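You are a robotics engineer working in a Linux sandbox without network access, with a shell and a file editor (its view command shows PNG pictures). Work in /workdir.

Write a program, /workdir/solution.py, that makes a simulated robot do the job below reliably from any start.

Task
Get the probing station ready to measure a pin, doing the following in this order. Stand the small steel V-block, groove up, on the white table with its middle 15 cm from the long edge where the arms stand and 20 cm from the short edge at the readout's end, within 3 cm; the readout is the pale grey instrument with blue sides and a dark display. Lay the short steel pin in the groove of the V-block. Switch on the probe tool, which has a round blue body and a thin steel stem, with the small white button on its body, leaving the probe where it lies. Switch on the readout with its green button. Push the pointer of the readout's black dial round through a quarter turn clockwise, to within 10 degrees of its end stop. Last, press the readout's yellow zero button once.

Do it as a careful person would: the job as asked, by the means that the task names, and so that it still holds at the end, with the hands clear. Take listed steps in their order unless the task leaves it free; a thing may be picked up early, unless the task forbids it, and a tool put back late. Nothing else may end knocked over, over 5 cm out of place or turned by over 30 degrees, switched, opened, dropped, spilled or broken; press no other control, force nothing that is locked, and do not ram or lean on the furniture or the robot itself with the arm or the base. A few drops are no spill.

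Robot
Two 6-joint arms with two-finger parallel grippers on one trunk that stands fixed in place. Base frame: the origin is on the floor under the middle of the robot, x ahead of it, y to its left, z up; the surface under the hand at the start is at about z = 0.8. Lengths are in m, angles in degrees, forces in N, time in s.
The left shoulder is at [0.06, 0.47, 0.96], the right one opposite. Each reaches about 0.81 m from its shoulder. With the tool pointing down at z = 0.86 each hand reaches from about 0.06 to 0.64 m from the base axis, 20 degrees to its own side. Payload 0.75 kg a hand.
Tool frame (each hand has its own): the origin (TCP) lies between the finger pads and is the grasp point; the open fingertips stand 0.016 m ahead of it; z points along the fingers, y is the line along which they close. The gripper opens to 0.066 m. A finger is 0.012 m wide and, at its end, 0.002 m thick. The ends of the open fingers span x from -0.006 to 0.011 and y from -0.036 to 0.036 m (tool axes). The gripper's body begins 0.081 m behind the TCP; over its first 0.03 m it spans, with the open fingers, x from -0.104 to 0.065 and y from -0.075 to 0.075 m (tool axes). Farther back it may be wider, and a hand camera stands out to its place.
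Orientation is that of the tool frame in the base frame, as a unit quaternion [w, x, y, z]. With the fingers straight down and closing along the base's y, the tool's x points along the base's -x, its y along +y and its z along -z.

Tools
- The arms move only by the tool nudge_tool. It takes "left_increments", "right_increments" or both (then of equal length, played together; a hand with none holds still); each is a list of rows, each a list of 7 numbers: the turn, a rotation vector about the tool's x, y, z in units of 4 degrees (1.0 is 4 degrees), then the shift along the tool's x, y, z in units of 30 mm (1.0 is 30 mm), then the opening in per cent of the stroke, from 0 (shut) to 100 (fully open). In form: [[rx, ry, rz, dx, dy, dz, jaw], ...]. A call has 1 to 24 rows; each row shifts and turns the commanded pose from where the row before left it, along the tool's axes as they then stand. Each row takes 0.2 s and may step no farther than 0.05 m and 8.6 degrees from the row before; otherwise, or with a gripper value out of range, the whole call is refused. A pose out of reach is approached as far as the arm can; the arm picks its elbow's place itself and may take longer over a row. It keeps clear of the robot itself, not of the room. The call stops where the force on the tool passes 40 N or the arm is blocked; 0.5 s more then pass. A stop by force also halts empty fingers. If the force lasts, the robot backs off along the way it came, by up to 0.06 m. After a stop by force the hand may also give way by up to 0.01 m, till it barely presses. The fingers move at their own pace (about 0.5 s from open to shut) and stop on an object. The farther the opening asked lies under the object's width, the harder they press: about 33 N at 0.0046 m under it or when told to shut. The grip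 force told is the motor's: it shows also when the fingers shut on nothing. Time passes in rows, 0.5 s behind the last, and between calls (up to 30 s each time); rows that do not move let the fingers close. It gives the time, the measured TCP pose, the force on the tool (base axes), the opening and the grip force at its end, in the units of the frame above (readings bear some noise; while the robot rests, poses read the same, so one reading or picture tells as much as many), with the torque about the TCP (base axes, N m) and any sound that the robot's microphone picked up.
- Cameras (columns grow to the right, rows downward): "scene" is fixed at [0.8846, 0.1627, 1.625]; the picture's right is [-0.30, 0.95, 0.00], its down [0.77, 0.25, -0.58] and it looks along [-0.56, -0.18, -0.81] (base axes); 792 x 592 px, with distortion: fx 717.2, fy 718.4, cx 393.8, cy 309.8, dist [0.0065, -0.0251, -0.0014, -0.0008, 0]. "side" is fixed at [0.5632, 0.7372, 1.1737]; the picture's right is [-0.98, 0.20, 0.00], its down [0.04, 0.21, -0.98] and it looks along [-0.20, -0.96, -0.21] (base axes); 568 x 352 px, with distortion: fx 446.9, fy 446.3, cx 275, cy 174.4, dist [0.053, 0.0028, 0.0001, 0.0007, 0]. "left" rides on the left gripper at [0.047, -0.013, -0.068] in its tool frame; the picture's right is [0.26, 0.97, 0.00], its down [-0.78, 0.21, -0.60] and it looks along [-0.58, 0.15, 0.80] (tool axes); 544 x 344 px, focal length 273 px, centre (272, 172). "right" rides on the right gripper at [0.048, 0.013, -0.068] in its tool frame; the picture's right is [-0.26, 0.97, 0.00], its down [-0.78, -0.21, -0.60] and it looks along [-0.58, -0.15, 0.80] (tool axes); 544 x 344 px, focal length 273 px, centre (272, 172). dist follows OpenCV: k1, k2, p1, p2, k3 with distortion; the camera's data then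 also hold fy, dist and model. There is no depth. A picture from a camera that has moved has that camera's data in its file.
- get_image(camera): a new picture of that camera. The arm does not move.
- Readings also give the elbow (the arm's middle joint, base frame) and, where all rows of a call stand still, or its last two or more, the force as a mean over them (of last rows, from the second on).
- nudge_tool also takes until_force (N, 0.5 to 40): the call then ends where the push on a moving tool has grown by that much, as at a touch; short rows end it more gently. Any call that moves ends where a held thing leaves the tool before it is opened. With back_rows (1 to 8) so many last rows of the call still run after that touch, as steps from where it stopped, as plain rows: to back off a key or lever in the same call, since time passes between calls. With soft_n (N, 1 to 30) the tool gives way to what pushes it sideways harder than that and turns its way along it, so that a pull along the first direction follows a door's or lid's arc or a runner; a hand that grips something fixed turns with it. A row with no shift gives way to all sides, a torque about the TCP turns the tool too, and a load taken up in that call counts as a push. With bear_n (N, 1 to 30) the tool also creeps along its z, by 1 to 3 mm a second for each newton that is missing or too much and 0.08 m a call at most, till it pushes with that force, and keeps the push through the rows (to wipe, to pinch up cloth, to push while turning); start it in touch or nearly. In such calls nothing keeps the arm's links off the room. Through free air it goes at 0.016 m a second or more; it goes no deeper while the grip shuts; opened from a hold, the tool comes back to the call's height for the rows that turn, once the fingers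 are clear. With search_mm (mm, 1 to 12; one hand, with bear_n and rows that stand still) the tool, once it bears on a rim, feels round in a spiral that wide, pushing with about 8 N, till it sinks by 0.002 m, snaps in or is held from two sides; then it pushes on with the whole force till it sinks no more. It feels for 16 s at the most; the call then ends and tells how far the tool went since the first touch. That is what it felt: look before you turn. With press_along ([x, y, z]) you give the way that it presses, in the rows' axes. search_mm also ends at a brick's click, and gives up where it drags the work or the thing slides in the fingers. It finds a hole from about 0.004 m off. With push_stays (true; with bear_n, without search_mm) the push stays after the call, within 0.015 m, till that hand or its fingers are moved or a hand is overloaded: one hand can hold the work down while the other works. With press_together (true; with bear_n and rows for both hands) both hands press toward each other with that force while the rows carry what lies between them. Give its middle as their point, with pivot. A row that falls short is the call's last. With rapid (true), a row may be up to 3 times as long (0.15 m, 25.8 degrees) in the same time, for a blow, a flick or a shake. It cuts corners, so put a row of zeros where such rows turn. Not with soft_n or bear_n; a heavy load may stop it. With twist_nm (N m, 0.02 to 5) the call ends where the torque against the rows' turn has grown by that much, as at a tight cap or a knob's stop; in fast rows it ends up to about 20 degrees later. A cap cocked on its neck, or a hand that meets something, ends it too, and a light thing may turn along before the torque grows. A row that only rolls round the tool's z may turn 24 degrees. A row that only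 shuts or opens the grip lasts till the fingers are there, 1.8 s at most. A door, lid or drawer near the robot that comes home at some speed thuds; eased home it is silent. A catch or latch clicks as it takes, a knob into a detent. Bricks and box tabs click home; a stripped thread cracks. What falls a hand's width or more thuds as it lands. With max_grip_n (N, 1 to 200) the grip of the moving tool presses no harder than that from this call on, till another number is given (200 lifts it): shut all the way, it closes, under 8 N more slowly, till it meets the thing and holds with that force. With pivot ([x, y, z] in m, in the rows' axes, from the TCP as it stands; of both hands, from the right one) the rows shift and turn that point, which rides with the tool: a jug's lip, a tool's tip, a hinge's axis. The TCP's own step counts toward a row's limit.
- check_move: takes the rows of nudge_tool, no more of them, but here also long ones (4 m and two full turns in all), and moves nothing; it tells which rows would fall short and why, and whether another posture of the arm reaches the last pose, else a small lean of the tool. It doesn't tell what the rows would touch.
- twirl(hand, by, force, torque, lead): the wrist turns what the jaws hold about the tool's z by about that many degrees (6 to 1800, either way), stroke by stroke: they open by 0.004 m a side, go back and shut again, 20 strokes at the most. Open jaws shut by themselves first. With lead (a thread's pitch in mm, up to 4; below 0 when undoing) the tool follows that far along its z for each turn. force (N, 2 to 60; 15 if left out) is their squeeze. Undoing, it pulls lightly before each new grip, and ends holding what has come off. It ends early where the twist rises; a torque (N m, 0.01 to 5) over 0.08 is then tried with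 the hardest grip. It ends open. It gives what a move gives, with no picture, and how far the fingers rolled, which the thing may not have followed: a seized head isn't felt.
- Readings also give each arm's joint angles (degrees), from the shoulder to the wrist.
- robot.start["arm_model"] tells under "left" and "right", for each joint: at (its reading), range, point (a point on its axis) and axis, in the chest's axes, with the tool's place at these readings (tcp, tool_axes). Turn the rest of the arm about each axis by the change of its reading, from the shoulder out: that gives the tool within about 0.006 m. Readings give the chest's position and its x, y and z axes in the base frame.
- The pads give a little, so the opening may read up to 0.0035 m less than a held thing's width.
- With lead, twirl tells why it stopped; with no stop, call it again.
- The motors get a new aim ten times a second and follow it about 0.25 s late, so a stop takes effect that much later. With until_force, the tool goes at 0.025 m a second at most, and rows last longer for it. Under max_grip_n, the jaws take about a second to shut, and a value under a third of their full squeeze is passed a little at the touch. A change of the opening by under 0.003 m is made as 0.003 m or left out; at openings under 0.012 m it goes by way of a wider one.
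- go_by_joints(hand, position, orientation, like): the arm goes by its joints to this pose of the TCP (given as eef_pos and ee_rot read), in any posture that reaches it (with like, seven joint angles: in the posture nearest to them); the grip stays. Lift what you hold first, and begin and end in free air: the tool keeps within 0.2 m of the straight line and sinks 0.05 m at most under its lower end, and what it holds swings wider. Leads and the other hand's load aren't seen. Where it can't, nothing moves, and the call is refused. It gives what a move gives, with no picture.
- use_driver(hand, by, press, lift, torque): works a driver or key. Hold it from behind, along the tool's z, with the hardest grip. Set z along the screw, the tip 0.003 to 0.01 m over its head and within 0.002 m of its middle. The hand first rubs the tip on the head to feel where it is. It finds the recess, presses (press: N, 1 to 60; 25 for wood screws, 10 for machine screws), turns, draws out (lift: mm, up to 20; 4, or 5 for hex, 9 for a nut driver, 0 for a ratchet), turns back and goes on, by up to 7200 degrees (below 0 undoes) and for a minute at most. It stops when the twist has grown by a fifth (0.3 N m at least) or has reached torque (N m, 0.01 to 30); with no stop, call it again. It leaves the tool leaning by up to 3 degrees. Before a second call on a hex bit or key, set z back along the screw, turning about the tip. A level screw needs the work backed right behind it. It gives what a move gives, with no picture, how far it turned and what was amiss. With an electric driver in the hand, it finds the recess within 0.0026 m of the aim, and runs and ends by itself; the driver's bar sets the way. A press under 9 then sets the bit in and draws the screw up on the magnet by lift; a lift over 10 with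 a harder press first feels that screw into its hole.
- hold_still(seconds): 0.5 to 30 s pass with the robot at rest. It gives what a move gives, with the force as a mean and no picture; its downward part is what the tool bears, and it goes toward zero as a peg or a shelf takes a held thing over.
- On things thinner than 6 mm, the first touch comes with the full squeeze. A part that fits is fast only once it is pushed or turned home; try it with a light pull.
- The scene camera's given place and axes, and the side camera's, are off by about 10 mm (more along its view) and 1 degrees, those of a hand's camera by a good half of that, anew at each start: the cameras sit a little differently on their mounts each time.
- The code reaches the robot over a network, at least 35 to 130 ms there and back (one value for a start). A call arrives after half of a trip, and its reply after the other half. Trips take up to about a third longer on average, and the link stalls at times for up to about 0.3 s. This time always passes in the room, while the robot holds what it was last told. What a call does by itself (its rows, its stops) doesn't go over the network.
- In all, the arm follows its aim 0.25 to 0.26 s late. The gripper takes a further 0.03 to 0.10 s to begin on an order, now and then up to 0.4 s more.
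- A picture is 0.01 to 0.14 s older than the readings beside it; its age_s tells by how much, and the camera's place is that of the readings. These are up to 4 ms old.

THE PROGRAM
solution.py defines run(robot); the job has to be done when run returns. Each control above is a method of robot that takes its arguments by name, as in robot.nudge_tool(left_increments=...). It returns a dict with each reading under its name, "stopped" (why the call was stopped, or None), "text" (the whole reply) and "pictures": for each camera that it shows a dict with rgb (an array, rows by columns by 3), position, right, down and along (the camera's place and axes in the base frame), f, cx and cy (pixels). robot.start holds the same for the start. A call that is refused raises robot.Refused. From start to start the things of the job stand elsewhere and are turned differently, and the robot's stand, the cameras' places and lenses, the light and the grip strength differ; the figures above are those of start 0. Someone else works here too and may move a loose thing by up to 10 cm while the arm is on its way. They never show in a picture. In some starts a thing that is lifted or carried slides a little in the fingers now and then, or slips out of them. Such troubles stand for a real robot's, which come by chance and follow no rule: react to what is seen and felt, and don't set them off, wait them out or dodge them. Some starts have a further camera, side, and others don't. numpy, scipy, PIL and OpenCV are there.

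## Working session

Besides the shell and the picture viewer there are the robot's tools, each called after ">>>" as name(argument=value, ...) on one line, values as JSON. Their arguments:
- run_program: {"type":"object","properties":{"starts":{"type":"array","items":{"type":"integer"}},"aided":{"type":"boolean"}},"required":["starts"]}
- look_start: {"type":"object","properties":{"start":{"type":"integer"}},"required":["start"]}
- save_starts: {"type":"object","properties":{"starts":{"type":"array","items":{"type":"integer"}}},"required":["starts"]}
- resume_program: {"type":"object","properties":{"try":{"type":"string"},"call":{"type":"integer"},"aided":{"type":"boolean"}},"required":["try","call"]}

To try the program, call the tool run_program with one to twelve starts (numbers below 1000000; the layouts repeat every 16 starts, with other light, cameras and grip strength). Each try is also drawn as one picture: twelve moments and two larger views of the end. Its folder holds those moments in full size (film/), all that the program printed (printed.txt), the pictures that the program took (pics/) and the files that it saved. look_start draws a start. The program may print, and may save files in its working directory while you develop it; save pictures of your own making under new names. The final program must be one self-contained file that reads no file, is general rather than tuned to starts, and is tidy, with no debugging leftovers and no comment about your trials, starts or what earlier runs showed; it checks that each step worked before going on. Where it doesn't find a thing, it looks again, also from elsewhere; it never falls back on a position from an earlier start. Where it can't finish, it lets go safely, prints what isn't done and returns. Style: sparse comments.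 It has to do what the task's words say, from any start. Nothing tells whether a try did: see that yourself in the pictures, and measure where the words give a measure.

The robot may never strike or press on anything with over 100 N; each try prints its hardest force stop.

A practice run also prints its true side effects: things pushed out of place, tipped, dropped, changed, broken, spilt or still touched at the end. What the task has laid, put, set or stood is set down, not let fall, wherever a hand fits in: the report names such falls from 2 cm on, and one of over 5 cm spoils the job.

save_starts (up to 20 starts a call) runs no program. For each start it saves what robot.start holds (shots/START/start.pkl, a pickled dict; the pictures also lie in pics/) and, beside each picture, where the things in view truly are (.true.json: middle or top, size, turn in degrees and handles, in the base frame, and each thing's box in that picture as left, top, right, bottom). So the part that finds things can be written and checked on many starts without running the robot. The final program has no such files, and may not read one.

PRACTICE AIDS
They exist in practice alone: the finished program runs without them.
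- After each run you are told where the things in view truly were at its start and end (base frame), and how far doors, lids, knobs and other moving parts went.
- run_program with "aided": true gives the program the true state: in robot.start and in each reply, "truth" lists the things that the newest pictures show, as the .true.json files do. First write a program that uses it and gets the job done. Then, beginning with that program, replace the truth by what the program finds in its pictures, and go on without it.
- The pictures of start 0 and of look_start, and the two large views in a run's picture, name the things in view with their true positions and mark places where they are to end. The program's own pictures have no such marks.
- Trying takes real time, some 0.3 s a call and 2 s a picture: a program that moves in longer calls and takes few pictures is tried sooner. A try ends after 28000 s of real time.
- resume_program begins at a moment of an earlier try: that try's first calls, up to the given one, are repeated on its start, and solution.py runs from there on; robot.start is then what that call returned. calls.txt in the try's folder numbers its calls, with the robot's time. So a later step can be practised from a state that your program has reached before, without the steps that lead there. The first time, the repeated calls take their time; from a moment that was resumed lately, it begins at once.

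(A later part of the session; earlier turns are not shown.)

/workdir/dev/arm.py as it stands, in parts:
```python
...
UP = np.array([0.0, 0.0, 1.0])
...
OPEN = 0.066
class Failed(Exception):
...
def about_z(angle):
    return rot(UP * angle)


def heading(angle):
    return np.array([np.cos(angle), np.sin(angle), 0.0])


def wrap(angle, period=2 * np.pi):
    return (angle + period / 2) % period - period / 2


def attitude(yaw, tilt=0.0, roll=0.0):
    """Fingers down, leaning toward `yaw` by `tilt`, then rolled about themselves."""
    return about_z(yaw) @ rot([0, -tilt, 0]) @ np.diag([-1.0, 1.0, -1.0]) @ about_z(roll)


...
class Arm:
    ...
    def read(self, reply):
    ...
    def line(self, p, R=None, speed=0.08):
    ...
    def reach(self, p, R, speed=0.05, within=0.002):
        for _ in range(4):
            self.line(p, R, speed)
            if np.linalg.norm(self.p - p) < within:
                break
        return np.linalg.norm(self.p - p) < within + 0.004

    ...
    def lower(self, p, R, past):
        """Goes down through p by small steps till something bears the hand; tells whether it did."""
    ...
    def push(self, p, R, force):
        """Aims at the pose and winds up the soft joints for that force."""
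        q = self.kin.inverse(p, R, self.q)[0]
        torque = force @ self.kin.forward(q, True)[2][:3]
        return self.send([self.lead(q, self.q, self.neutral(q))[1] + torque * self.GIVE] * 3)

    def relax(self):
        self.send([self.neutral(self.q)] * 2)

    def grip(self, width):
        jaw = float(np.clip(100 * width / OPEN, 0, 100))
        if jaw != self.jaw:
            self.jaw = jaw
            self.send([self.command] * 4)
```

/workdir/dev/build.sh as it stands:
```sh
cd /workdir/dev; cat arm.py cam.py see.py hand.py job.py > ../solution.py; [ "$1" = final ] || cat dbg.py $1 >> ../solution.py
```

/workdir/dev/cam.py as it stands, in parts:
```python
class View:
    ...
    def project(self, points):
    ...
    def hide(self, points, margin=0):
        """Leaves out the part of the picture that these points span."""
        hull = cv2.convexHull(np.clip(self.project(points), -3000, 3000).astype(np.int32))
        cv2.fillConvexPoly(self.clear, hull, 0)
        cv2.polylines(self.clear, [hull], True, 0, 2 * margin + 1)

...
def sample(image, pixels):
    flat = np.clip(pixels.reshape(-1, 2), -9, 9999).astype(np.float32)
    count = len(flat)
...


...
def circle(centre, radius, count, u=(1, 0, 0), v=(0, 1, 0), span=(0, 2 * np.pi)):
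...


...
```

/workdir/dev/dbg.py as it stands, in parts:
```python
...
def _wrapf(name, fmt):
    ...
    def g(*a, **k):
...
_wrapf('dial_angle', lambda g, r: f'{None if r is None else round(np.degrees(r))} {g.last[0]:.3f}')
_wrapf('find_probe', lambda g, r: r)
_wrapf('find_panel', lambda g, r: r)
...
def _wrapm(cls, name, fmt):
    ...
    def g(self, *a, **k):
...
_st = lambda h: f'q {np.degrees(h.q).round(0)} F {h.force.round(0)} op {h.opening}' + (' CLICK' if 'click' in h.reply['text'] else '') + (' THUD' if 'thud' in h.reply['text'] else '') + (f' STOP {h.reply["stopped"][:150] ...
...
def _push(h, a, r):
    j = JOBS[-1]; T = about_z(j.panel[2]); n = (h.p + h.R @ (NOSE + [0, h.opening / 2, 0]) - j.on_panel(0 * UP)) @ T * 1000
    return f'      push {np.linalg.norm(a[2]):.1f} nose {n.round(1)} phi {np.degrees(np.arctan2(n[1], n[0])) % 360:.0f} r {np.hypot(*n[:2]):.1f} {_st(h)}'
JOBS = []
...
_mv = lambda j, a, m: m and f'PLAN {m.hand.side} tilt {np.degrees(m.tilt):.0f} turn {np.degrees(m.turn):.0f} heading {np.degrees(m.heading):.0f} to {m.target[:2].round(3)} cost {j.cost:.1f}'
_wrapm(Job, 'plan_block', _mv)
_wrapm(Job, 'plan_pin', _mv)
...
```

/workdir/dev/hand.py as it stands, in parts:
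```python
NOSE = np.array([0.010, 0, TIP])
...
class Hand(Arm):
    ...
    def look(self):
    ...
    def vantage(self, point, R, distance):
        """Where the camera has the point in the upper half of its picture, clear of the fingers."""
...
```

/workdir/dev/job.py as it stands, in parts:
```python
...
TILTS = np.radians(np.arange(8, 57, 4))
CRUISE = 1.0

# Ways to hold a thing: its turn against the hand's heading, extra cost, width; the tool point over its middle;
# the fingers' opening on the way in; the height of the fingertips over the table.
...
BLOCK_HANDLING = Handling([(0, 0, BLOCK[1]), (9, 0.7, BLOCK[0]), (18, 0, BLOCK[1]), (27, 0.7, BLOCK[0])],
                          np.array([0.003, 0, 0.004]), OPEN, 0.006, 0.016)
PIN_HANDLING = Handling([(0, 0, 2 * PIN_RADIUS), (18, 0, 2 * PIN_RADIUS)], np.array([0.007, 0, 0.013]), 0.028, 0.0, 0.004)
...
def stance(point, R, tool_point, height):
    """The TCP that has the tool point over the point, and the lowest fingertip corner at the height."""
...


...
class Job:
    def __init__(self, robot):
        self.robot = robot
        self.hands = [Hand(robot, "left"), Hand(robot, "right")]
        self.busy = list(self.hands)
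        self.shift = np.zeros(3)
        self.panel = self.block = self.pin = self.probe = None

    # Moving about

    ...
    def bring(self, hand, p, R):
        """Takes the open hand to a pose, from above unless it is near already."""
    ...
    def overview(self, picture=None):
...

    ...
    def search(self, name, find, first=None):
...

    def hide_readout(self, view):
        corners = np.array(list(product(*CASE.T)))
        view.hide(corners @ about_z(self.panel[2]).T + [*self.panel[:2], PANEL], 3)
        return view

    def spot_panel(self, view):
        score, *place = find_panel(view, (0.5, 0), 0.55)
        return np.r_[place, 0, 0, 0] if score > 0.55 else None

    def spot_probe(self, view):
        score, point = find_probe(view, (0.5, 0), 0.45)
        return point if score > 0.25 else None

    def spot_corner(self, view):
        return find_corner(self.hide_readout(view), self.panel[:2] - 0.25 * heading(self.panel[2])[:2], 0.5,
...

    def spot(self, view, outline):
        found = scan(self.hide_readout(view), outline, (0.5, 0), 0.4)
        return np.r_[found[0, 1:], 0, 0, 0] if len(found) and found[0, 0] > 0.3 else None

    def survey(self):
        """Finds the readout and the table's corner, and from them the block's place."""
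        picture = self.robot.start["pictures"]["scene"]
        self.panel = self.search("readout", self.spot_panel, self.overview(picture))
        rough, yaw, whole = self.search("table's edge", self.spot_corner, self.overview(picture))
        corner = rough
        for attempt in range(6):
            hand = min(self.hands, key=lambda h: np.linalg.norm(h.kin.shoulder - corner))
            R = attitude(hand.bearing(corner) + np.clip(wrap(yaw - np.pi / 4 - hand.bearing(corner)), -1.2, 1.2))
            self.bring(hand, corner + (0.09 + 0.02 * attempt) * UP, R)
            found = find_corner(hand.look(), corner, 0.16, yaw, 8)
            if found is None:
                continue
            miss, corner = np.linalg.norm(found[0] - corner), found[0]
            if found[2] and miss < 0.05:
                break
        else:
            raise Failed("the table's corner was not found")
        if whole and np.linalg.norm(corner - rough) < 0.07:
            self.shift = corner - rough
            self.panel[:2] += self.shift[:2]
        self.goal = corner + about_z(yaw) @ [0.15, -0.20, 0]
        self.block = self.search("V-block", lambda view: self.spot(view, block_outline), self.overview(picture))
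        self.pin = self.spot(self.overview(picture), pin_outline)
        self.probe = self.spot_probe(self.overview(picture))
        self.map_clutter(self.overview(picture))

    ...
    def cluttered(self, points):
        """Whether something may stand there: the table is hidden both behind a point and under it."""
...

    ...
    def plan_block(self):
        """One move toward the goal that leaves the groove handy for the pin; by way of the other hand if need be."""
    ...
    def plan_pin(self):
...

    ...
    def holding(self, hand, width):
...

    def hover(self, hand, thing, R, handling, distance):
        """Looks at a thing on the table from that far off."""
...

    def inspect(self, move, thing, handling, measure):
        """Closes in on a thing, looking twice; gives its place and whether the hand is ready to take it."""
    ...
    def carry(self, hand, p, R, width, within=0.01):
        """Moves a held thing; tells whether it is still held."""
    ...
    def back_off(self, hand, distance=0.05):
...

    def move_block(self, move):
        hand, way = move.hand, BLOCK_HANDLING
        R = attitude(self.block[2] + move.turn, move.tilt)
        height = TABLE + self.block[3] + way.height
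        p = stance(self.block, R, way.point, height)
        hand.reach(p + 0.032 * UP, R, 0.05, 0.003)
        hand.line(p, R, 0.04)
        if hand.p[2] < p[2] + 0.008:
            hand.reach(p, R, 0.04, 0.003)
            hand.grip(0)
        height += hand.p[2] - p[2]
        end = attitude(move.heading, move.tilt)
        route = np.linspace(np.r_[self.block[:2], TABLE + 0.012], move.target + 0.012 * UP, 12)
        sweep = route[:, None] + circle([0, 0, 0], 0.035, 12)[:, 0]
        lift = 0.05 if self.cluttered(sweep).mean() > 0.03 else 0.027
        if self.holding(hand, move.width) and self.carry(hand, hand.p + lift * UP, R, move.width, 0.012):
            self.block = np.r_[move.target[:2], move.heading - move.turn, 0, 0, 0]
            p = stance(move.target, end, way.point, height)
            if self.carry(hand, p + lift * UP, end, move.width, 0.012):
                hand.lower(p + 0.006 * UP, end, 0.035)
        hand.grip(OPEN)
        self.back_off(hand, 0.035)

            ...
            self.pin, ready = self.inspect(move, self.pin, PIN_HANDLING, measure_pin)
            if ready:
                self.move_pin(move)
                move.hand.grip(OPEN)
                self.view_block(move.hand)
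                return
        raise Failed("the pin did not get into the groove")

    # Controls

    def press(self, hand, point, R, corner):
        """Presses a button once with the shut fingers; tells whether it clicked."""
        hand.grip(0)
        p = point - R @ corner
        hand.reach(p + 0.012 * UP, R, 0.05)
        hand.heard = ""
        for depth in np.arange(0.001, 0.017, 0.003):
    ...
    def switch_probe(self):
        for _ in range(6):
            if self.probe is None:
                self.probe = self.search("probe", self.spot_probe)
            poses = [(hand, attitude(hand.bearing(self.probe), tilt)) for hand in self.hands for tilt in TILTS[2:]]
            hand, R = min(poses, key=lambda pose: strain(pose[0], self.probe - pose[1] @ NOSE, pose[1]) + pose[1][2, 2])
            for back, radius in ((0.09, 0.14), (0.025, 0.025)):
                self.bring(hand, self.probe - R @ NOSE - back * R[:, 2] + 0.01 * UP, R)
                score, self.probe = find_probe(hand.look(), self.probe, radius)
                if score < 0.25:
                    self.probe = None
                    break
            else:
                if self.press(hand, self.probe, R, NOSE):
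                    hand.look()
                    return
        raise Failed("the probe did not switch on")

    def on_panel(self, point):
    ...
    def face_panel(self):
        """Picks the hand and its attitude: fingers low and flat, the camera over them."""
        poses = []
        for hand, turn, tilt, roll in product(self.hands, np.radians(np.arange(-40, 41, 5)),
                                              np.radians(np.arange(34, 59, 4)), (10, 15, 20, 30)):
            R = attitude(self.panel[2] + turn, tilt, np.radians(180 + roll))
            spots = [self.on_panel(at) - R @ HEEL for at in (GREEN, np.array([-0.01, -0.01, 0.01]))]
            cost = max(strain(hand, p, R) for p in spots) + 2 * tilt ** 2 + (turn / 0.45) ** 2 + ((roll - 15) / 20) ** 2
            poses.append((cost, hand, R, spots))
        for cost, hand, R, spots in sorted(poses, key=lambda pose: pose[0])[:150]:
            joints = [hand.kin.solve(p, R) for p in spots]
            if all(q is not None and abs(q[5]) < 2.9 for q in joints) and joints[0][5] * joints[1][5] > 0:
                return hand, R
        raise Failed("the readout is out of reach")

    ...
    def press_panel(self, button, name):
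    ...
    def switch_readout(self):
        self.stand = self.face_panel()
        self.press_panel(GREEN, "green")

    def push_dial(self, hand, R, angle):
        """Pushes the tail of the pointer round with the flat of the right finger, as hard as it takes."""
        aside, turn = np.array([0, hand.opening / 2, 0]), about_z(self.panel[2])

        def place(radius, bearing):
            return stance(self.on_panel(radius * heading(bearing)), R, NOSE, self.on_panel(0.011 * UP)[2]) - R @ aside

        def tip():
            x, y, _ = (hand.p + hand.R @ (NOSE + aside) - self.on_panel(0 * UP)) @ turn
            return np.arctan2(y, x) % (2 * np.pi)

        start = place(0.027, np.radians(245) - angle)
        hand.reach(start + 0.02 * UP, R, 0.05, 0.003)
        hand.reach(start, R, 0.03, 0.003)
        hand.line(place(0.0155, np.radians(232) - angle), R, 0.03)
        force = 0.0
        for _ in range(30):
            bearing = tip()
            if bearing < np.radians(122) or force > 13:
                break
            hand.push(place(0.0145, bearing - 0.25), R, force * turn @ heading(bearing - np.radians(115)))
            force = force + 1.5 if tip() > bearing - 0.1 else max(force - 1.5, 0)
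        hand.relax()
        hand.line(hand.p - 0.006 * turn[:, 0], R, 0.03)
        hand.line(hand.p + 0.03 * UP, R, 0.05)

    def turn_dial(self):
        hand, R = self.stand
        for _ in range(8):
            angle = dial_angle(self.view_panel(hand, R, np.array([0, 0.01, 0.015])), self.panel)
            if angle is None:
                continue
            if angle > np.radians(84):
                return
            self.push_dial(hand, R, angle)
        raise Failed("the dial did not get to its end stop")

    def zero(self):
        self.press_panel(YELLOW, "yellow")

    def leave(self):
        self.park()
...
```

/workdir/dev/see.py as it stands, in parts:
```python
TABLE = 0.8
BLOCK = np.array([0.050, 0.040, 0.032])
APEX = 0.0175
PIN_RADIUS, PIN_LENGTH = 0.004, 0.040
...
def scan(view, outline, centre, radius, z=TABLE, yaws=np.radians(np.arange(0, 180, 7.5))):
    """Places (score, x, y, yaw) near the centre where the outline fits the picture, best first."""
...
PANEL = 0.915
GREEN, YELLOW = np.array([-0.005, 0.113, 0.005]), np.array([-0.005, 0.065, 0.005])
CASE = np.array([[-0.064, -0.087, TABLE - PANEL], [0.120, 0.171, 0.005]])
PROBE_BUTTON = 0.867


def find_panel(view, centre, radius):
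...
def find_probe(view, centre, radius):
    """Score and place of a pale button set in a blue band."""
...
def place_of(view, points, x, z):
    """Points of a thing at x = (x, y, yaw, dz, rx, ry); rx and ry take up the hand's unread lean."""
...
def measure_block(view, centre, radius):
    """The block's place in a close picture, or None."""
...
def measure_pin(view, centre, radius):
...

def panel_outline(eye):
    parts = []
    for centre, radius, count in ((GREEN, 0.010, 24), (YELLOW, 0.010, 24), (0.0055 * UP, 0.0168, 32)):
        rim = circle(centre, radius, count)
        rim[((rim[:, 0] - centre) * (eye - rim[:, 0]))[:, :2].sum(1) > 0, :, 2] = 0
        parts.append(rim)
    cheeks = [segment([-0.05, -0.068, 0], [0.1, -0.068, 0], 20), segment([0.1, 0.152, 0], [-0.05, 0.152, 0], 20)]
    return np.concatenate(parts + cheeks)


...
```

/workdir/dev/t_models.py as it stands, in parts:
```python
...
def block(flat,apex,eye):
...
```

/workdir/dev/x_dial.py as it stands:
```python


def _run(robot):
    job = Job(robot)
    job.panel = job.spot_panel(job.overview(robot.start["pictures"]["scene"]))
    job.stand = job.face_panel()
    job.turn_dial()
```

```bash
cd /workdir && python3 - <<'E'
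s=open('dev/job.py').read()
i=s.index("    def push_dial("); j=s.index("    def turn_dial(")
s=s[:i]+'''    def push_dial(self, hand, R, angle):
        """Pushes the tail of the pointer round with the flat of the right finger, as hard as it takes."""
        nose = NOSE + [0, hand.opening / 2, 0]
        slant = wrap(self.panel[2] - np.arctan2(R[1, 2], R[0, 2])) + 0.1
        angles, path = np.arange(angle - 0.15, np.radians(105), 0.02), []
        for turned in angles:
            overlap = 0.006 + 0.008 * max(slant - turned, 0)
            path.append(self.on_panel(about_z(-turned) @ TAIL + overlap * heading(-max(slant, turned))))
        path = np.array(path) - R @ nose
        start = path[0] - 0.009 * heading(self.panel[2] - max(slant, angle) + np.pi / 2)
        hand.reach(start + 0.02 * UP, R, 0.05, 0.003)
        hand.reach(start, R, 0.03, 0.003)
        force, at = np.zeros(3), 0
        for _ in range(40):
            aim = path[min(at + 10, len(path) - 1)]
            hand.push(aim, R, force)
            now = hand.p + (hand.R - R) @ nose
            at = np.linalg.norm((path - now)[:, :2], axis=1).argmin()
            force += 400 * (aim - now) * [1, 1, 0]
            if angles[at] > np.radians(86) or np.linalg.norm(force) > (16 if angles[at] < np.radians(72) else 7):
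                break
        hand.relax()
        hand.line(hand.p - 0.006 * heading(self.panel[2]), R, 0.03)
        hand.line(hand.p + 0.03 * UP, R, 0.05)

'''+s[j:]
s=s.replace("CRUISE = 1.0\n","CRUISE = 1.0\nTAIL = np.array([-0.0174, -0.0046, 0.019])\n")
s=s.replace("(10, 15, 20, 30)):","(8, 15, 25)):").replace("((roll - 15) / 20)","((roll - 8) / 20)")
open('dev/job.py','w').write(s)
s=open('dev/dbg.py').read()
s=s.replace("""f'      push {np.linalg.norm(a[2]):.1f} nose {n.round(1)} phi {np.degrees(np.arctan2(n[1], n[0])) % 360:.0f} r {np.hypot(*n[:2]):.1f} {_st(h)}'""","""f'      push {(a[2] @ T)[:2].round()} nose {n.round(1)}' + (' CLICK' if 'click' in h.reply['text'] else '')""")
open('dev/dbg.py','w').write(s)
E
sed -i 's/range(8):\(\s*\)$/range(8):/' dev/job.py; sh dev/build.sh x_dial.py
```

```text
(no output)
```

>>> run_program(starts=[0,7,23], aided=true)

```text
start 0: the program ran to its end; ended at 31 s after 23 calls; force stops 0; side effects: none; picture: runs/015_start0/film.png
truly, at the start (base frame, m): vee block middle [0.428, -0.11, 0.816], turned 175.0 degrees; table readout end top [0.38, -0.08, 0.8], turned -90.0 degrees; steel dowel pin middle [0.32, -0.05, 0.804], turned -90.0 degrees; probe power button middle [0.526, 0.19, 0.865], slid to -0.0 (shut 0.0, open 0.002); readout power button middle [0.647, 0.191, 0.918], slid to -0.0 (shut 0.0, open 0.002); readout mode dial middle [0.652, 0.078, 0.924], turned to 0.0 degrees (shut 0.0, open 90.0); readout zero button middle [0.647, 0.143, 0.918], slid to -0.0 (shut 0.0, open 0.002); probe roller middle [0.365, 0.19, 0.832], turned to -0.0 degrees (shut 0.0, open 360.0); eraser middle [0.3, -0.17, 0.806], turned -90.0 degrees; probe tool middle [0.452, 0.19, 0.832], turned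 -90.0 degrees; masking tape middle [0.35, -0.35, 0.812], turned -90.0 degrees
truly, at the end (base frame, m): vee block middle [0.428, -0.11, 0.816], turned 175.0 degrees; table readout end top [0.38, -0.08, 0.8], turned -90.0 degrees; steel dowel pin middle [0.32, -0.05, 0.804], turned -90.0 degrees; probe power button middle [0.526, 0.19, 0.865], slid to -0.0 (shut 0.0, open 0.002); readout power button middle [0.647, 0.191, 0.918], slid to -0.0 (shut 0.0, open 0.002); readout mode dial middle [0.652, 0.078, 0.924], turned to 90.0 degrees (shut 0.0, open 90.0); readout zero button middle [0.647, 0.143, 0.918], slid to -0.0 (shut 0.0, open 0.002); probe readout middle [0.68, 0.12, 0.857], turned -90.0 degrees; probe tool middle [0.452, 0.19, 0.832], turned -90.0 degrees; probe roller middle [0.365, 0.19, 0.832], turned to -0.0 degrees (shut 0.0, open 360.0); marker pen middle [0.35, -0.5, 0.809], turned -90.0 degrees; masking tape middle [0.35, -0.35, 0.812], turned -90.0 degrees; eraser middle [0.3, -0.17, 0.806], turned -90.0 degrees; reference ball middle [0.53, -0.3, 0.844], turned -90.0 degrees; probe stand middle [0.77, -0.28, 0.882], turned -90.0 degrees
truly, parts that move: probe power button slides from 0 (shut) to 2 (open) mm: -0 at the start, -0 to -0 on the way, -0 at the end; readout power button slides from 0 (shut) to 2 (open) mm: -0 at the start, -0 to -0 on the way, -0 at the end; readout mode dial turns from 0 (shut) to 90 (open) degrees: 0 at the start, 0 to 90 on the way, 90 at the end; readout zero button slides from 0 (shut) to 2 (open) mm: -0 at the start, -0 to -0 on the way, -0 at the end; probe roller turns from 0 (shut) to 360 (open) degrees: -0 at the start, -0 to -0 on the way, -0 at the end
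stops 0 looks 4 plans 0 ['DONE turn_dial t=30.9']

start 7: the program ran to its end; ended at 37 s after 28 calls; force stops 0; side effects: none; picture: runs/015_start7/film.png
truly, at the start (base frame, m): vee block middle [0.647, -0.059, 0.816], turned -36.0 degrees; table readout end top [0.608, -0.071, 0.8], turned -45.0 degrees; steel dowel pin middle [0.544, -0.092, 0.804], turned -45.0 degrees; probe power button middle [0.521, 0.224, 0.865], slid to -0.0 (shut 0.0, open 0.002); readout power button middle [0.605, 0.31, 0.918], slid to -0.0 (shut 0.0, open 0.002); readout mode dial middle [0.689, 0.233, 0.924], turned to 0.0 degrees (shut 0.0, open 90.0); readout zero button middle [0.639, 0.276, 0.918], slid to -0.0 (shut 0.0, open 0.002); probe roller middle [0.407, 0.11, 0.832], turned to -0.0 degrees (shut 0.0, open 360.0); probe tool middle [0.468, 0.171, 0.832], turned -45.0 degrees
truly, at the end (base frame, m): vee block middle [0.647, -0.059, 0.816], turned -36.0 degrees; table readout end top [0.608, -0.071, 0.8], turned -45.0 degrees; steel dowel pin middle [0.544, -0.092, 0.804], turned -45.0 degrees; readout power button middle [0.605, 0.31, 0.918], slid to -0.0 (shut 0.0, open 0.002); readout mode dial middle [0.689, 0.233, 0.924], turned to 90.0 degrees (shut 0.0, open 90.0); readout zero button middle [0.639, 0.276, 0.918], slid to -0.0 (shut 0.0, open 0.002); probe readout middle [0.679, 0.283, 0.857], turned -45.0 degrees; probe tool middle [0.468, 0.171, 0.832], turned -45.0 degrees; probe roller middle [0.407, 0.11, 0.832], turned to -0.0 degrees (shut 0.0, open 360.0); probe readout cord middle [0.745, 0.462, 0.814]; probe readout plug middle [0.805, 0.508, 0.878], turned -45.0 degrees; bench supply switch middle [0.866, 0.569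, 0.944], turned to 90.0 degrees (shut 0.0, open 90.0); eraser middle [0.615, -0.191, 0.806], turned -45.0 degrees; reference ball middle [0.87, -0.12, 0.844], turned -45.0 degrees; probe stand middle [1.025, 0.064, 0.882], turned -45.0 degrees
truly, parts that move: probe power button slides from 0 (shut) to 2 (open) mm: -0 at the start, -0 to -0 on the way, -0 at the end; readout power button slides from 0 (shut) to 2 (open) mm: -0 at the start, -0 to -0 on the way, -0 at the end; readout mode dial turns from 0 (shut) to 90 (open) degrees: 0 at the start, 0 to 90 on the way, 90 at the end; readout zero button slides from 0 (shut) to 2 (open) mm: -0 at the start, -0 to -0 on the way, -0 at the end; probe roller turns from 0 (shut) to 360 (open) degrees: -0 at the start, -0 to -0 on the way, -0 at the end; bench supply switch turns from 0 (shut) to 90 (open) degrees: 90 at the start, 90 to 90 on the way, 90 at the end
stops 0 looks 3 plans 0 ['DONE turn_dial t=36.6']

start 23: the program ran to its end; ended at 33 s after 26 calls; force stops 0; side effects: none; picture: runs/015_start23/film.png
truly, at the start (base frame, m): vee block middle [0.647, -0.059, 0.816], turned -36.0 degrees; table readout end top [0.608, -0.071, 0.8], turned -45.0 degrees; steel dowel pin middle [0.544, -0.092, 0.804], turned -45.0 degrees; probe power button middle [0.521, 0.224, 0.865], slid to -0.0 (shut 0.0, open 0.002); readout power button middle [0.605, 0.31, 0.918], slid to -0.0 (shut 0.0, open 0.002); readout mode dial middle [0.689, 0.233, 0.924], turned to 0.0 degrees (shut 0.0, open 90.0); readout zero button middle [0.639, 0.276, 0.918], slid to -0.0 (shut 0.0, open 0.002); probe roller middle [0.407, 0.11, 0.832], turned to -0.0 degrees (shut 0.0, open 360.0); probe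 tool middle [0.468, 0.171, 0.832], turned -45.0 degrees
truly, at the end (base frame, m): vee block middle [0.647, -0.059, 0.816], turned -36.0 degrees; table readout end top [0.608, -0.071, 0.8], turned -45.0 degrees; steel dowel pin middle [0.544, -0.092, 0.804], turned -45.0 degrees; probe power button middle [0.521, 0.224, 0.865], slid to -0.0 (shut 0.0, open 0.002); readout power button middle [0.605, 0.31, 0.918], slid to -0.0 (shut 0.0, open 0.002); readout mode dial middle [0.689, 0.233, 0.924], turned to 90.0 degrees (shut 0.0, open 90.0); readout zero button middle [0.639, 0.276, 0.918], slid to -0.0 (shut 0.0, open 0.002); probe readout middle [0.679, 0.283, 0.857], turned -45.0 degrees; probe tool middle [0.468, 0.171, 0.832], turned -45.0 degrees; probe roller middle [0.407, 0.11, 0.832], turned to -0.0 degrees (shut 0.0, open 360.0); probe readout cord middle [0.745, 0.462, 0.814]; eraser middle [0.615, -0.191, 0.806], turned -45.0 degrees
truly, parts that move: probe power button slides from 0 (shut) to 2 (open) mm: -0 at the start, -0 to -0 on the way, -0 at the end; readout power button slides from 0 (shut) to 2 (open) mm: -0 at the start, -0 to -0 on the way, -0 at the end; readout mode dial turns from 0 (shut) to 90 (open) degrees: 0 at the start, 0 to 90 on the way, 90 at the end; readout zero button slides from 0 (shut) to 2 (open) mm: -0 at the start, -0 to -0 on the way, -0 at the end; probe roller turns from 0 (shut) to 360 (open) degrees: -0 at the start, -0 to -0 on the way, -0 at the end
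stops 0 looks 3 plans 0 ['DONE turn_dial t=32.5']
```

```bash
cd /workdir && for d in runs/015_*; do grep -E "FACE|push|CLICK|dial_angle|STOP" $d/trace.txt | cut -c1-100 | head -28; echo; done
```

```text
FACE left tilt 58 heading -25 y-up -0.12
    dial_angle #2 -2 0.397
      push [0. 0.] nose [-9.7 -9.2 18.4]
      push [ 0. -0.] nose [-13.1  -7.1  19.2]
      push [1. 1.] nose [-14.7  -5.6  20. ]
      push [3. 2.] nose [-15.5  -4.9  18.4]
      push [4. 4.] nose [-9.6  4.  18.7] CLICK
      push [3. 3.] nose [-10.4   4.8  18.7]
      push [3. 4.] nose [-5.8 13.1 18.1] CLICK
    dial_angle #3 88 0.512

FACE left tilt 58 heading -35 y-up -0.12
    dial_angle #1 -1 0.528
      push [0. 0.] nose [-8.3 -8.3 20. ]
      push [-0. -1.] nose [-11.7  -2.5  20.3]
      push [-0. -2.] nose [-14.3   1.9  21.9]
      push [ 1. -2.] nose [-15.1   3.9  16.7]
      push [ 3. -1.] nose [-9.8  6.3 21.8] CLICK
      push [ 2. -2.] nose [-10.6   7.3  19.2]
      push [ 3. -1.] nose [-11.    7.8  18.6]
      push [ 4. -1.] nose [-10.8   7.9  18.5]
      push [ 5. -0.] nose [-10.7   7.8  18.8]
      push [6. 0.] nose [-10.5   7.6  18.9]
      push [7. 1.] nose [-10.4   7.6  18.9]
      push [8. 1.] nose [-9.9  7.6 19.4]
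      push [8. 2.] nose [-5.2 10.4 19.6] CLICK
    dial_angle #2 89 0.484

FACE left tilt 58 heading -30 y-up -0.12
    dial_angle #1 -2 0.413
      push [0. 0.] nose [ -8.2 -11.   19.7]
      push [-0.  0.] nose [-10.5  -7.8  19.2]
      push [-0.  1.] nose [-12.3  -4.3  19.2]
      push [0. 1.] nose [-12.7  -0.9  19.4]
      push [1. 2.] nose [-10.3   3.3  19.3] CLICK
      push [-0.  2.] nose [-12.1   4.9  19.2]
      push [1. 2.] nose [-12.3   5.3  19.3]
      push [1. 3.] nose [-12.3   5.8  19.1]
      push [2. 3.] nose [-12.3   5.7  19.1]
      push [3. 4.] nose [-12.3   5.8  19. ]
      push [4. 5.] nose [-12.2   5.9  19. ]
      push [5. 5.] nose [-12.1   6.2  18.3]
      push [6. 6.] nose [-12.    6.2  18.2]
      push [7. 6.] nose [-9.7  7.6 18.4]
      push [7. 6.] nose [-8.6 10.5 18.1] CLICK
    dial_angle #2 90 0.472
```

```bash
cd /workdir && export OMP_NUM_THREADS=1 && python3 dev/looks.py 10:0,10:1,10:5 '[5,6,7,8,9,10]' 6 0.6; sed -n '/DONE stand_block/,/DONE lay_pin/p' runs/010_start5/trace.txt | cut -c1-130
```

```text
DONE stand_block t=54.0
PLAN right tilt 36 turn 0 heading 80 to [0.497 0.053] cost 12.1
      line l [0.502 0.08  0.91 ] err [ 0.1  0.6 -1.6] q [ 30.  42.  64.  41.  65. -86.] F [ 0. -2. -9.] op 0.0657
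      line l [0.486 0.089 1.   ] err [0.2 1.4 0.4] q [ 30.  33.  61.  38.  73. -78.] F [ 2. -2. -7.] op 0.0657
      travel l [0.28 0.47 1.14] err [ 1.1 -0.6  0.9] q [  0. -24.  98.  -0. 106.  -0.] F [11. -1.  7.] op 0.0657
      travel r [ 0.521 -0.13   1.   ] err [-0.7 -1.6 -1.8] q [ 32.  22.  79.  16.  47. -28.] F [-14. -11.  -3.] op 0.066
      grip 0.066 -> 0.066
      line r [ 0.521 -0.13   0.884] err [ 0.3  1.4 -0.7] q [ 32.  30.  89.  24.  29. -38.] F [3. 1. 6.] op 0.066
  look #4 right t=64.5 mount [ 3.   2.4 -3.1] 0.99
    measure_pin #4 [549.2 -96.   43.5   0.    0.    0. ] [0.54 0.01]
      grip 0.066 -> 0.066
      line r [ 0.545 -0.109  0.848] err [-0.4 -0.2 -1.5] q [ 35.  38.  83.  13.  24. -19.] F [-14. -10.   4.] op 0.066
  look #5 right t=66.7 mount [ 3.   2.4 -3.1] 0.99
    measure_pin #5 [548.  -98.4  45.    0.    0.    0. ] [0.46 0.01]
      grip 0.028 -> 0.0279
      line r [ 0.547 -0.1    0.837] err [-1.3 -1.3 -2.4] q [ 35.  40.  81.  14.  24. -21.] F [-15. -11.   3.] op 0.0279
      line r [ 0.547 -0.1    0.837] err [-1.  -0.7 -2.5] q [ 35.  40.  81.  14.  24. -21.] F [-15. -11.   2.] op 0.0279
      line r [ 0.547 -0.1    0.827] err [ 1.4 -0.8  0.3] q [ 35.  41.  81.  14.  23. -20.] F [-10.  -8.   4.] op 0.0279
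      line r [ 0.547 -0.1    0.824] err [ 1.  -0.4 -0.7] q [ 35.  41.  81.  14.  23. -21.] F [ 0. -0.  5.] op 0.0279
      line r [ 0.547 -0.1    0.821] err [ 0.6 -0.5 -0.4] q [ 35.  42.  81.  14.  22. -21.] F [5. 3. 5.] op 0.0279
      line r [ 0.547 -0.1    0.818] err [ 0.7 -0.1  1. ] q [ 36.  42.  81.  14.  22. -21.] F [-3. -4.  7.] op 0.0278
      line r [ 0.547 -0.1    0.815] err [1.4 0.5 3.9] q [ 35.  42.  81.  16.  22. -23.] F [1. 1. 9.] op 0.0279
      line r [ 0.547 -0.1    0.812] err [2.5 0.9 6.6] q [ 35.  42.  81.  16.  21. -22.] F [ 2. -0. 12.] op 0.0279
  look #6 right t=79.9 mount [ 3.   2.4 -3.1] 0.99
      grip 0 -> 0.0065
      line r [ 0.549 -0.099  0.869] err [ 0.  -0.6  0.5] q [ 35.  37.  79.  11.  29. -18.] F [ 0.  0. -8.] op 0.0065
  look #7 right t=83.4 mount [ 3.   2.4 -3.1] 0.99
      line r [0.496 0.051 0.874] err [-0.4 -1.1 -2.2] q [ 44.  57.  41.  25.  55. -45.] F [-23. -22.  -0.] op 0.0065
  look #8 right t=87.2 mount [ 3.   2.4 -3.1] 0.99
    measure_block #8 [501.5  46.   81.7   2.2   0.4   1.9] share 0.87
      line r [0.501 0.044 0.86 ] err [-0.2 -0.4 -3.5] q [ 43.  58.  41.  27.  55. -49.] F [-6. -6.  4.] op 0.0065
      line r [0.501 0.044 0.86 ] err [ 0.6 -0.5 -0.4] q [ 43.  58.  42.  27.  54. -49.] F [17. 17. -5.] op 0.0065
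      line r [0.501 0.044 0.848] err [-0.1 -1.  -1.8] q [ 43.  58.  43.  27.  53. -50.] F [-7. -6.  5.] op 0.0065
  look #9 right t=93.1 mount [ 3.   2.4 -3.1] 0.99
      grip 0.014 -> 0.0135
      line r [0.5   0.043 0.88 ] err [-0.5 -0.8 -1.1] q [ 43.  56.  41.  26.  56. -48.] F [-2. -2. -7.] op 0.0135
      grip 0.066 -> 0.0657
      grip 0.066 -> 0.0657
      line r [0.504 0.025 0.866] err [0.3 0.6 1.4] q [ 42.  54.  48.  28.  52. -52.] F [25. 22. -3.] op 0.0657
  look #10 right t=99.8 mount [ 3.   2.4 -3.1] 0.99
    measure_block #10 [501.5  46.1  81.3   3.1   0.7   2. ] share 0.84
DONE lay_pin t=99.8
```

View /workdir/pics/a.png

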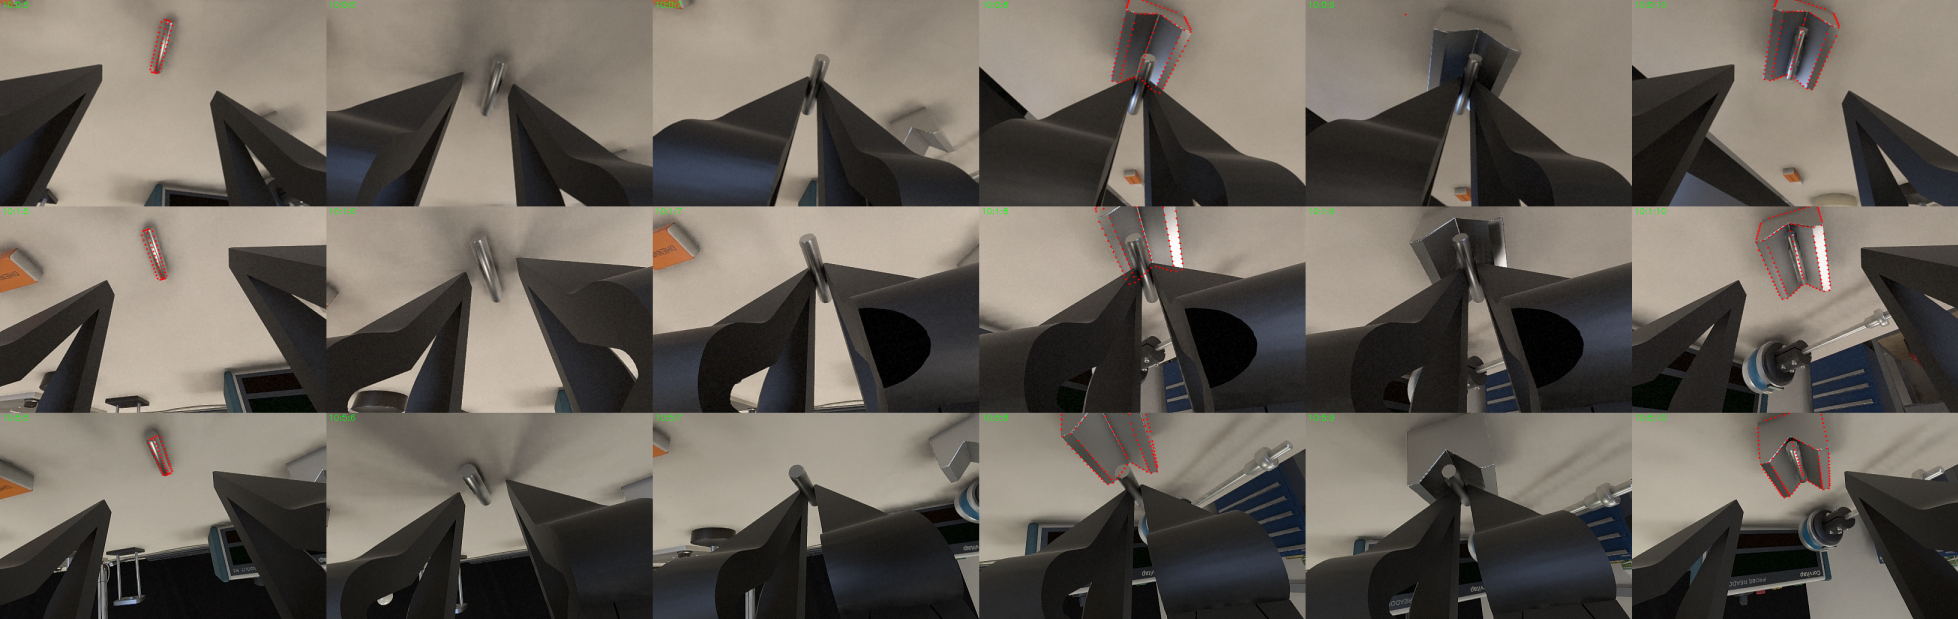

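```bash
cd /workdir && export OMP_NUM_THREADS=1 && python3 dev/looks.py 10:0,10:1,10:5 '[11,12,13]' 3 0.7; cp pics/a.png pics/b.png; python3 - <<'E'
import cv2,glob
ims=[cv2.imread(sorted(glob.glob(f'/workdir/runs/010_start{s}/film/*'))[-1]) for s in (0,1,5)]
print([i.shape for i in ims])
import numpy as np
cv2.imwrite('/workdir/pics/a.png',np.hstack([cv2.resize(i,None,fx=0.8,fy=0.8) for i in ims]))
E
```

```text
[(400, 640, 3), (400, 640, 3), (400, 640, 3)]
```

View /workdir/pics/b.png

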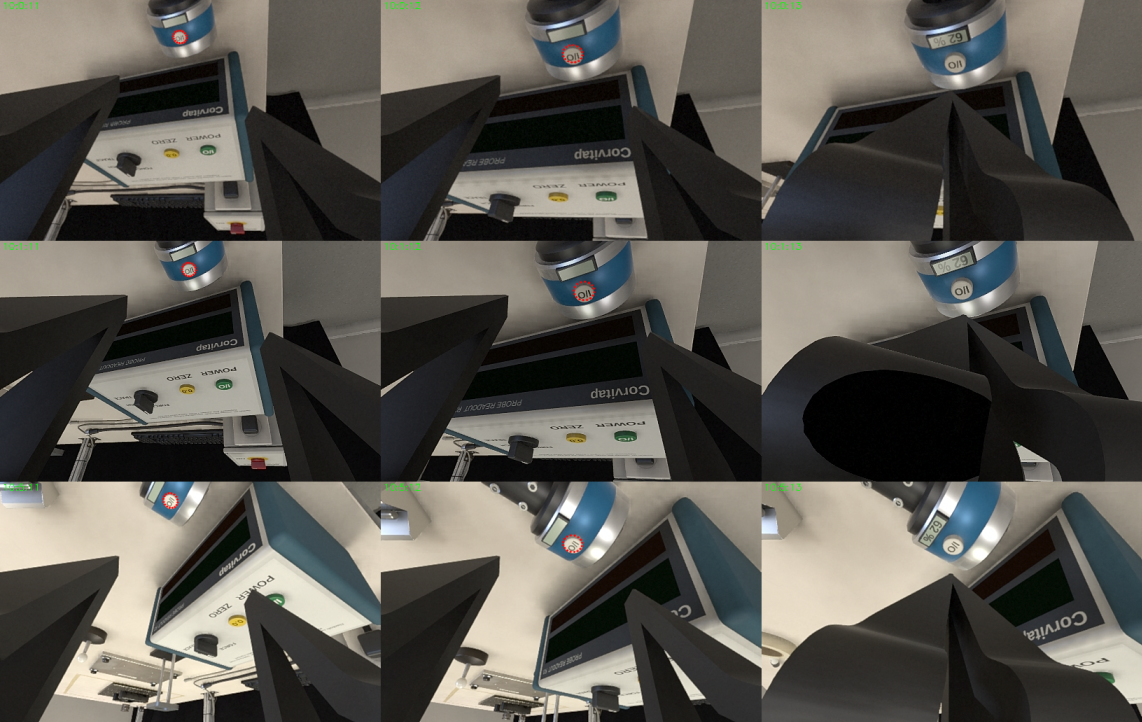

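View /workdir/pics/a.png

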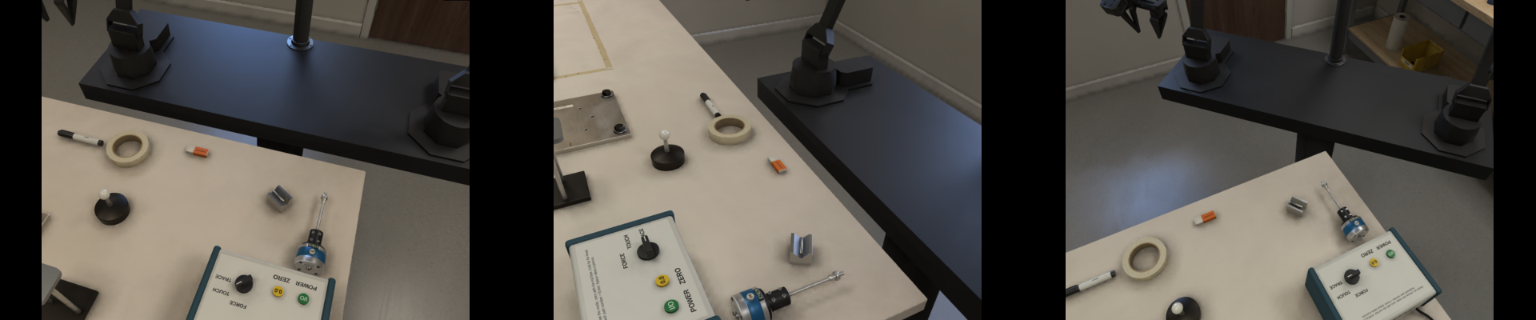

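```bash
cd /workdir && python3 - <<'E'
s=open('dev/job.py').read()

i=s.index("    def hide_readout("); j=s.index("    def spot_panel(")
s=s[:i]+'''    def hide_readout(self, view):
        corners = np.array(list(product(*CASE.T)))
        view.hide(corners @ about_z(self.panel[2]).T + [*self.panel[:2], PANEL], 3)
        return view

    def hide_steel(self, view):
        """Leaves out what could be taken for the pin: the block and the probe's stem."""
        corners = np.array(list(product((-0.5, 0.5), (-0.5, 0.5), (0, 1)))) * BLOCK
        view.hide(corners @ about_z(self.block[2]).T + [*self.block[:2], TABLE], 1)
        if self.probe is not None:
            view.hide(np.array(list(product(*STEM.T))) @ about_z(self.panel[2]).T + self.probe, 1)
        return view

'''+s[j:]

i=s.index("    def spot(self"); j=s.index("    def survey(")
s=s[:i]+'''    def spot(self, view, outline):
        for score, *place in scan(self.hide_readout(view), outline, (0.5, 0), 0.4):
            if score > 0.3 and all(np.linalg.norm(miss - place[:2]) > 0.01 for miss in self.misses):
                return np.r_[place, 0, 0, 0]
        return None

    def spot_block(self, view):
        return self.spot(view, block_outline)

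    def spot_pin(self, view):
        return self.spot(self.hide_steel(view), pin_outline)

'''+s[j:]
s=s.replace('''        self.block = self.search("V-block", lambda view: self.spot(view, block_outline), self.overview(picture))
        self.pin = self.spot(self.overview(picture), pin_outline)
        self.probe = self.spot_probe(self.overview(picture))
''','''        self.block = self.search("V-block", self.spot_block, self.overview(picture))
        self.probe = self.spot_probe(self.overview(picture))
        self.pin = self.spot_pin(self.overview(picture))
''')
s=s.replace("        self.panel = self.block = self.pin = self.probe = None\n","        self.panel = self.block = self.pin = self.probe = None\n        self.misses = []\n")

i=s.index("    def move_block("); j=s.index("    # Controls")
s=s[:i]+'''    def under(self, hand, handling, turn):
        """The place of a thing that was in the fingers."""
        point = hand.p + hand.R @ handling.point
        return np.r_[point[:2], np.arctan2(-hand.R[0, 1], hand.R[1, 1]) - turn, 0, 0, 0]

    def move_block(self, move):
        hand, way = move.hand, BLOCK_HANDLING
        R = attitude(self.block[2] + move.turn, move.tilt)
        height = TABLE + self.block[3] + way.height
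        p = stance(self.block, R, way.point, height)
        hand.reach(p + 0.032 * UP, R, 0.05, 0.003)
        hand.line(p, R, 0.04)
        if hand.p[2] < p[2] + 0.008:
            hand.reach(p, R, 0.04, 0.003)
            hand.grip(0)
        height += hand.p[2] - p[2]
        end = attitude(move.heading, move.tilt)
        route = np.linspace(np.r_[self.block[:2], TABLE + 0.012], move.target + 0.012 * UP, 12)
        sweep = route[:, None] + circle([0, 0, 0], 0.035, 12)[:, 0]
        lift = 0.05 if self.cluttered(sweep).mean() > 0.03 else 0.027
        if self.holding(hand, move.width) and self.carry(hand, hand.p + lift * UP, R, move.width, 0.012):
            p = stance(move.target, end, way.point, height)
            if self.carry(hand, p + lift * UP, end, move.width, 0.012):
                hand.lower(p + 0.006 * UP, end, 0.035)
        self.block = self.under(hand, way, move.turn)
        hand.grip(OPEN)
        self.back_off(hand, 0.035)

    def view_block(self, hand, R):
        """Measures the block from close by; gives the picture if the block was there."""
        view = self.hover(hand, self.block, R, BLOCK_HANDLING, 0.135)
        seen = measure_block(view, self.block, 0.04)
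        self.block = self.search("V-block", self.spot_block) if seen is None else seen
        return None if seen is None else view

    def block_stands(self, slack):
        return np.linalg.norm(self.block[:2] - self.goal[:2]) < slack

    def stand_block(self):
        for _ in range(14):
            move = self.plan_block()
            seen, ready = self.inspect(move, self.block, BLOCK_HANDLING, measure_block)
            if seen is None:
                self.misses.append(self.block[:2])
                seen = self.search("V-block", self.spot_block)
            self.block = seen
            if ready:
                self.move_block(move)
                if self.view_block(move.hand, move.hand.R) and self.block_stands(0.012) and self.pin_can_follow():
                    return
        raise Failed("the V-block did not get to its place")

    def pin_can_follow(self):
        return self.pin is None or self.plan_pin() is not None

    def take_pin(self, move):
        hand, way = move.hand, PIN_HANDLING
        R = attitude(self.pin[2] + move.turn, move.tilt)
        hand.grip(way.opening)
        hand.reach(stance(self.pin, R, way.point, TABLE + 0.018), R, 0.04, 0.003)
        hand.lower(stance(self.pin, R, way.point, TABLE + 0.008), R, 0.035)
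        hand.grip(0)
        return self.holding(hand, move.width) and self.carry(hand, hand.p + 0.045 * UP, R, move.width)

    def put_pin(self, move):
        """Lays the held pin in the groove, or back on the table if the block is no longer in its place."""
        hand, way = move.hand, PIN_HANDLING
        R = attitude(move.heading, move.tilt)
        p = stance(self.block, R, way.point, TABLE + 0.052)
        if not self.carry(hand, p - 0.012 * heading(move.heading), R, move.width, 0.005):
            return
        seen = measure_block(self.hide_readout(hand.look()), self.block, 0.03)
        if seen is None or np.linalg.norm(seen[:2] - self.goal[:2]) > 0.02:
            R = attitude(self.pin[2] + move.turn, move.tilt)
            if self.carry(hand, stance(self.pin, R, way.point, TABLE + 0.052), R, move.width):
                hand.lower(stance(self.pin, R, way.point, TABLE + 0.012), R, 0.035)
            return
        self.block = seen
        R = attitude(move.heading + wrap(seen[2] - move.heading, np.pi), move.tilt)
        p = stance(seen, R, way.point, TABLE + seen[3] + APEX + 0.009)
        if self.carry(hand, p + 0.016 * UP, R, move.width, 0.002):
            hand.line(p, R, 0.02)

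    def lay_pin(self):
        for _ in range(12):
            if self.pin is None:
                self.pin = self.search("pin", self.spot_pin)
            if not (self.block_stands(0.02) and self.pin_can_follow()):
                self.stand_block()
            move, was = self.plan_pin(), self.pin
            self.pin, ready = self.inspect(move, self.pin, PIN_HANDLING,
                                           lambda view, *where: measure_pin(self.hide_steel(view), *where))
            if self.pin is None:
                self.misses.append(was[:2])
            if not ready:
                continue
            taken = self.take_pin(move)
            if taken:
                self.put_pin(move)
            self.pin = self.under(move.hand, PIN_HANDLING, move.turn)
            move.hand.grip(0.014)
            self.back_off(move.hand, 0.03)
            if taken:
                view = self.view_block(move.hand, attitude(move.heading, move.tilt))
                if view and pin_in_groove(view, self.block):
                    return
                if np.linalg.norm(self.pin[:2] - self.block[:2]) < 0.04:
                    self.pin = None
        raise Failed("the pin did not get into the groove")

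'''+s[j:]
s=s.replace('''                if self.press(hand, self.probe, R, NOSE):
                    hand.look()
                    return''','''                if self.press(hand, self.probe, R, NOSE):
                    self.bring(hand, hand.vantage(self.probe, R, 0.125), R)
                    find_probe(hand.look(), self.probe, 0.03)
                    return''')
s=s.replace('''            for back, radius in ((0.09, 0.14), (0.025, 0.025)):
                self.bring(hand, self.probe - R @ NOSE - back * R[:, 2] + 0.01 * UP, R)''','''            for distance, radius in ((0.19, 0.14), (0.125, 0.03)):
                self.bring(hand, hand.vantage(self.probe, R, distance), R)''')
s=s.replace('''        self.press_panel(GREEN, "green")
''','''        self.press_panel(GREEN, "green")
        self.view_display()

    def view_display(self):
        hand, R = self.stand
        self.bring(hand, hand.vantage(self.on_panel(np.array([-0.05, 0.04, 0])), R, 0.2), R)
        hand.look()
''')
s=s.replace('''        self.press_panel(YELLOW, "yellow")
''','''        self.press_panel(YELLOW, "yellow")
        self.view_display()
''')
open('dev/job.py','w').write(s)

s=open('dev/see.py').read()
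s=s.replace("PROBE_BUTTON = 0.867\n","PROBE_BUTTON = 0.867\nSTEM = np.array([[-0.175, -0.01, -0.045], [-0.02, 0.01, -0.025]])\n")
s=s.replace('''def panel_outline(''','''def pin_in_groove(view, block):
    """An empty groove shows one step of light at its bottom; the pin adds streaks along it."""
    axis = np.array([0, 0, APEX + PIN_RADIUS * np.sqrt(2)])
    eye = (view.p - [block[0], block[1], TABLE]) @ about_z(block[2]) - axis
    side = np.cross([1, 0, 0], eye) / np.linalg.norm(eye[1:])
    points = axis + np.linspace(-0.01, 0.01, 21)[:, None, None] * [1, 0, 0] + np.linspace(-0.005, 0.005, 41)[:, None] * side
    profile = np.log(sample(view.rgb.mean(2), view.project(place_of(view, points, block, TABLE))).mean(0) + 20)
    pin_in_groove.last = np.abs(np.diff(profile)).sum() - np.ptp(profile)
    return pin_in_groove.last > 0.25


def panel_outline(''')
open('dev/see.py','w').write(s)
s=open('dev/dbg.py').read()
s=s.replace("_wrapf('find_probe'","_wrapf('pin_in_groove', lambda g, r: f'{r} {g.last:.2f}')\n_wrapf('find_probe'")
s=s.replace("_wrapm(Job, 'plan_block'","_wrapm(Job, 'search', lambda j, a, r: f'SEARCH {a[0]} {r}')\n_wrapm(Job, 'plan_block'")
open('dev/dbg.py','w').write(s)
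E
sh dev/build.sh; python3 -c "import solution"
```

```text
(no output)
```

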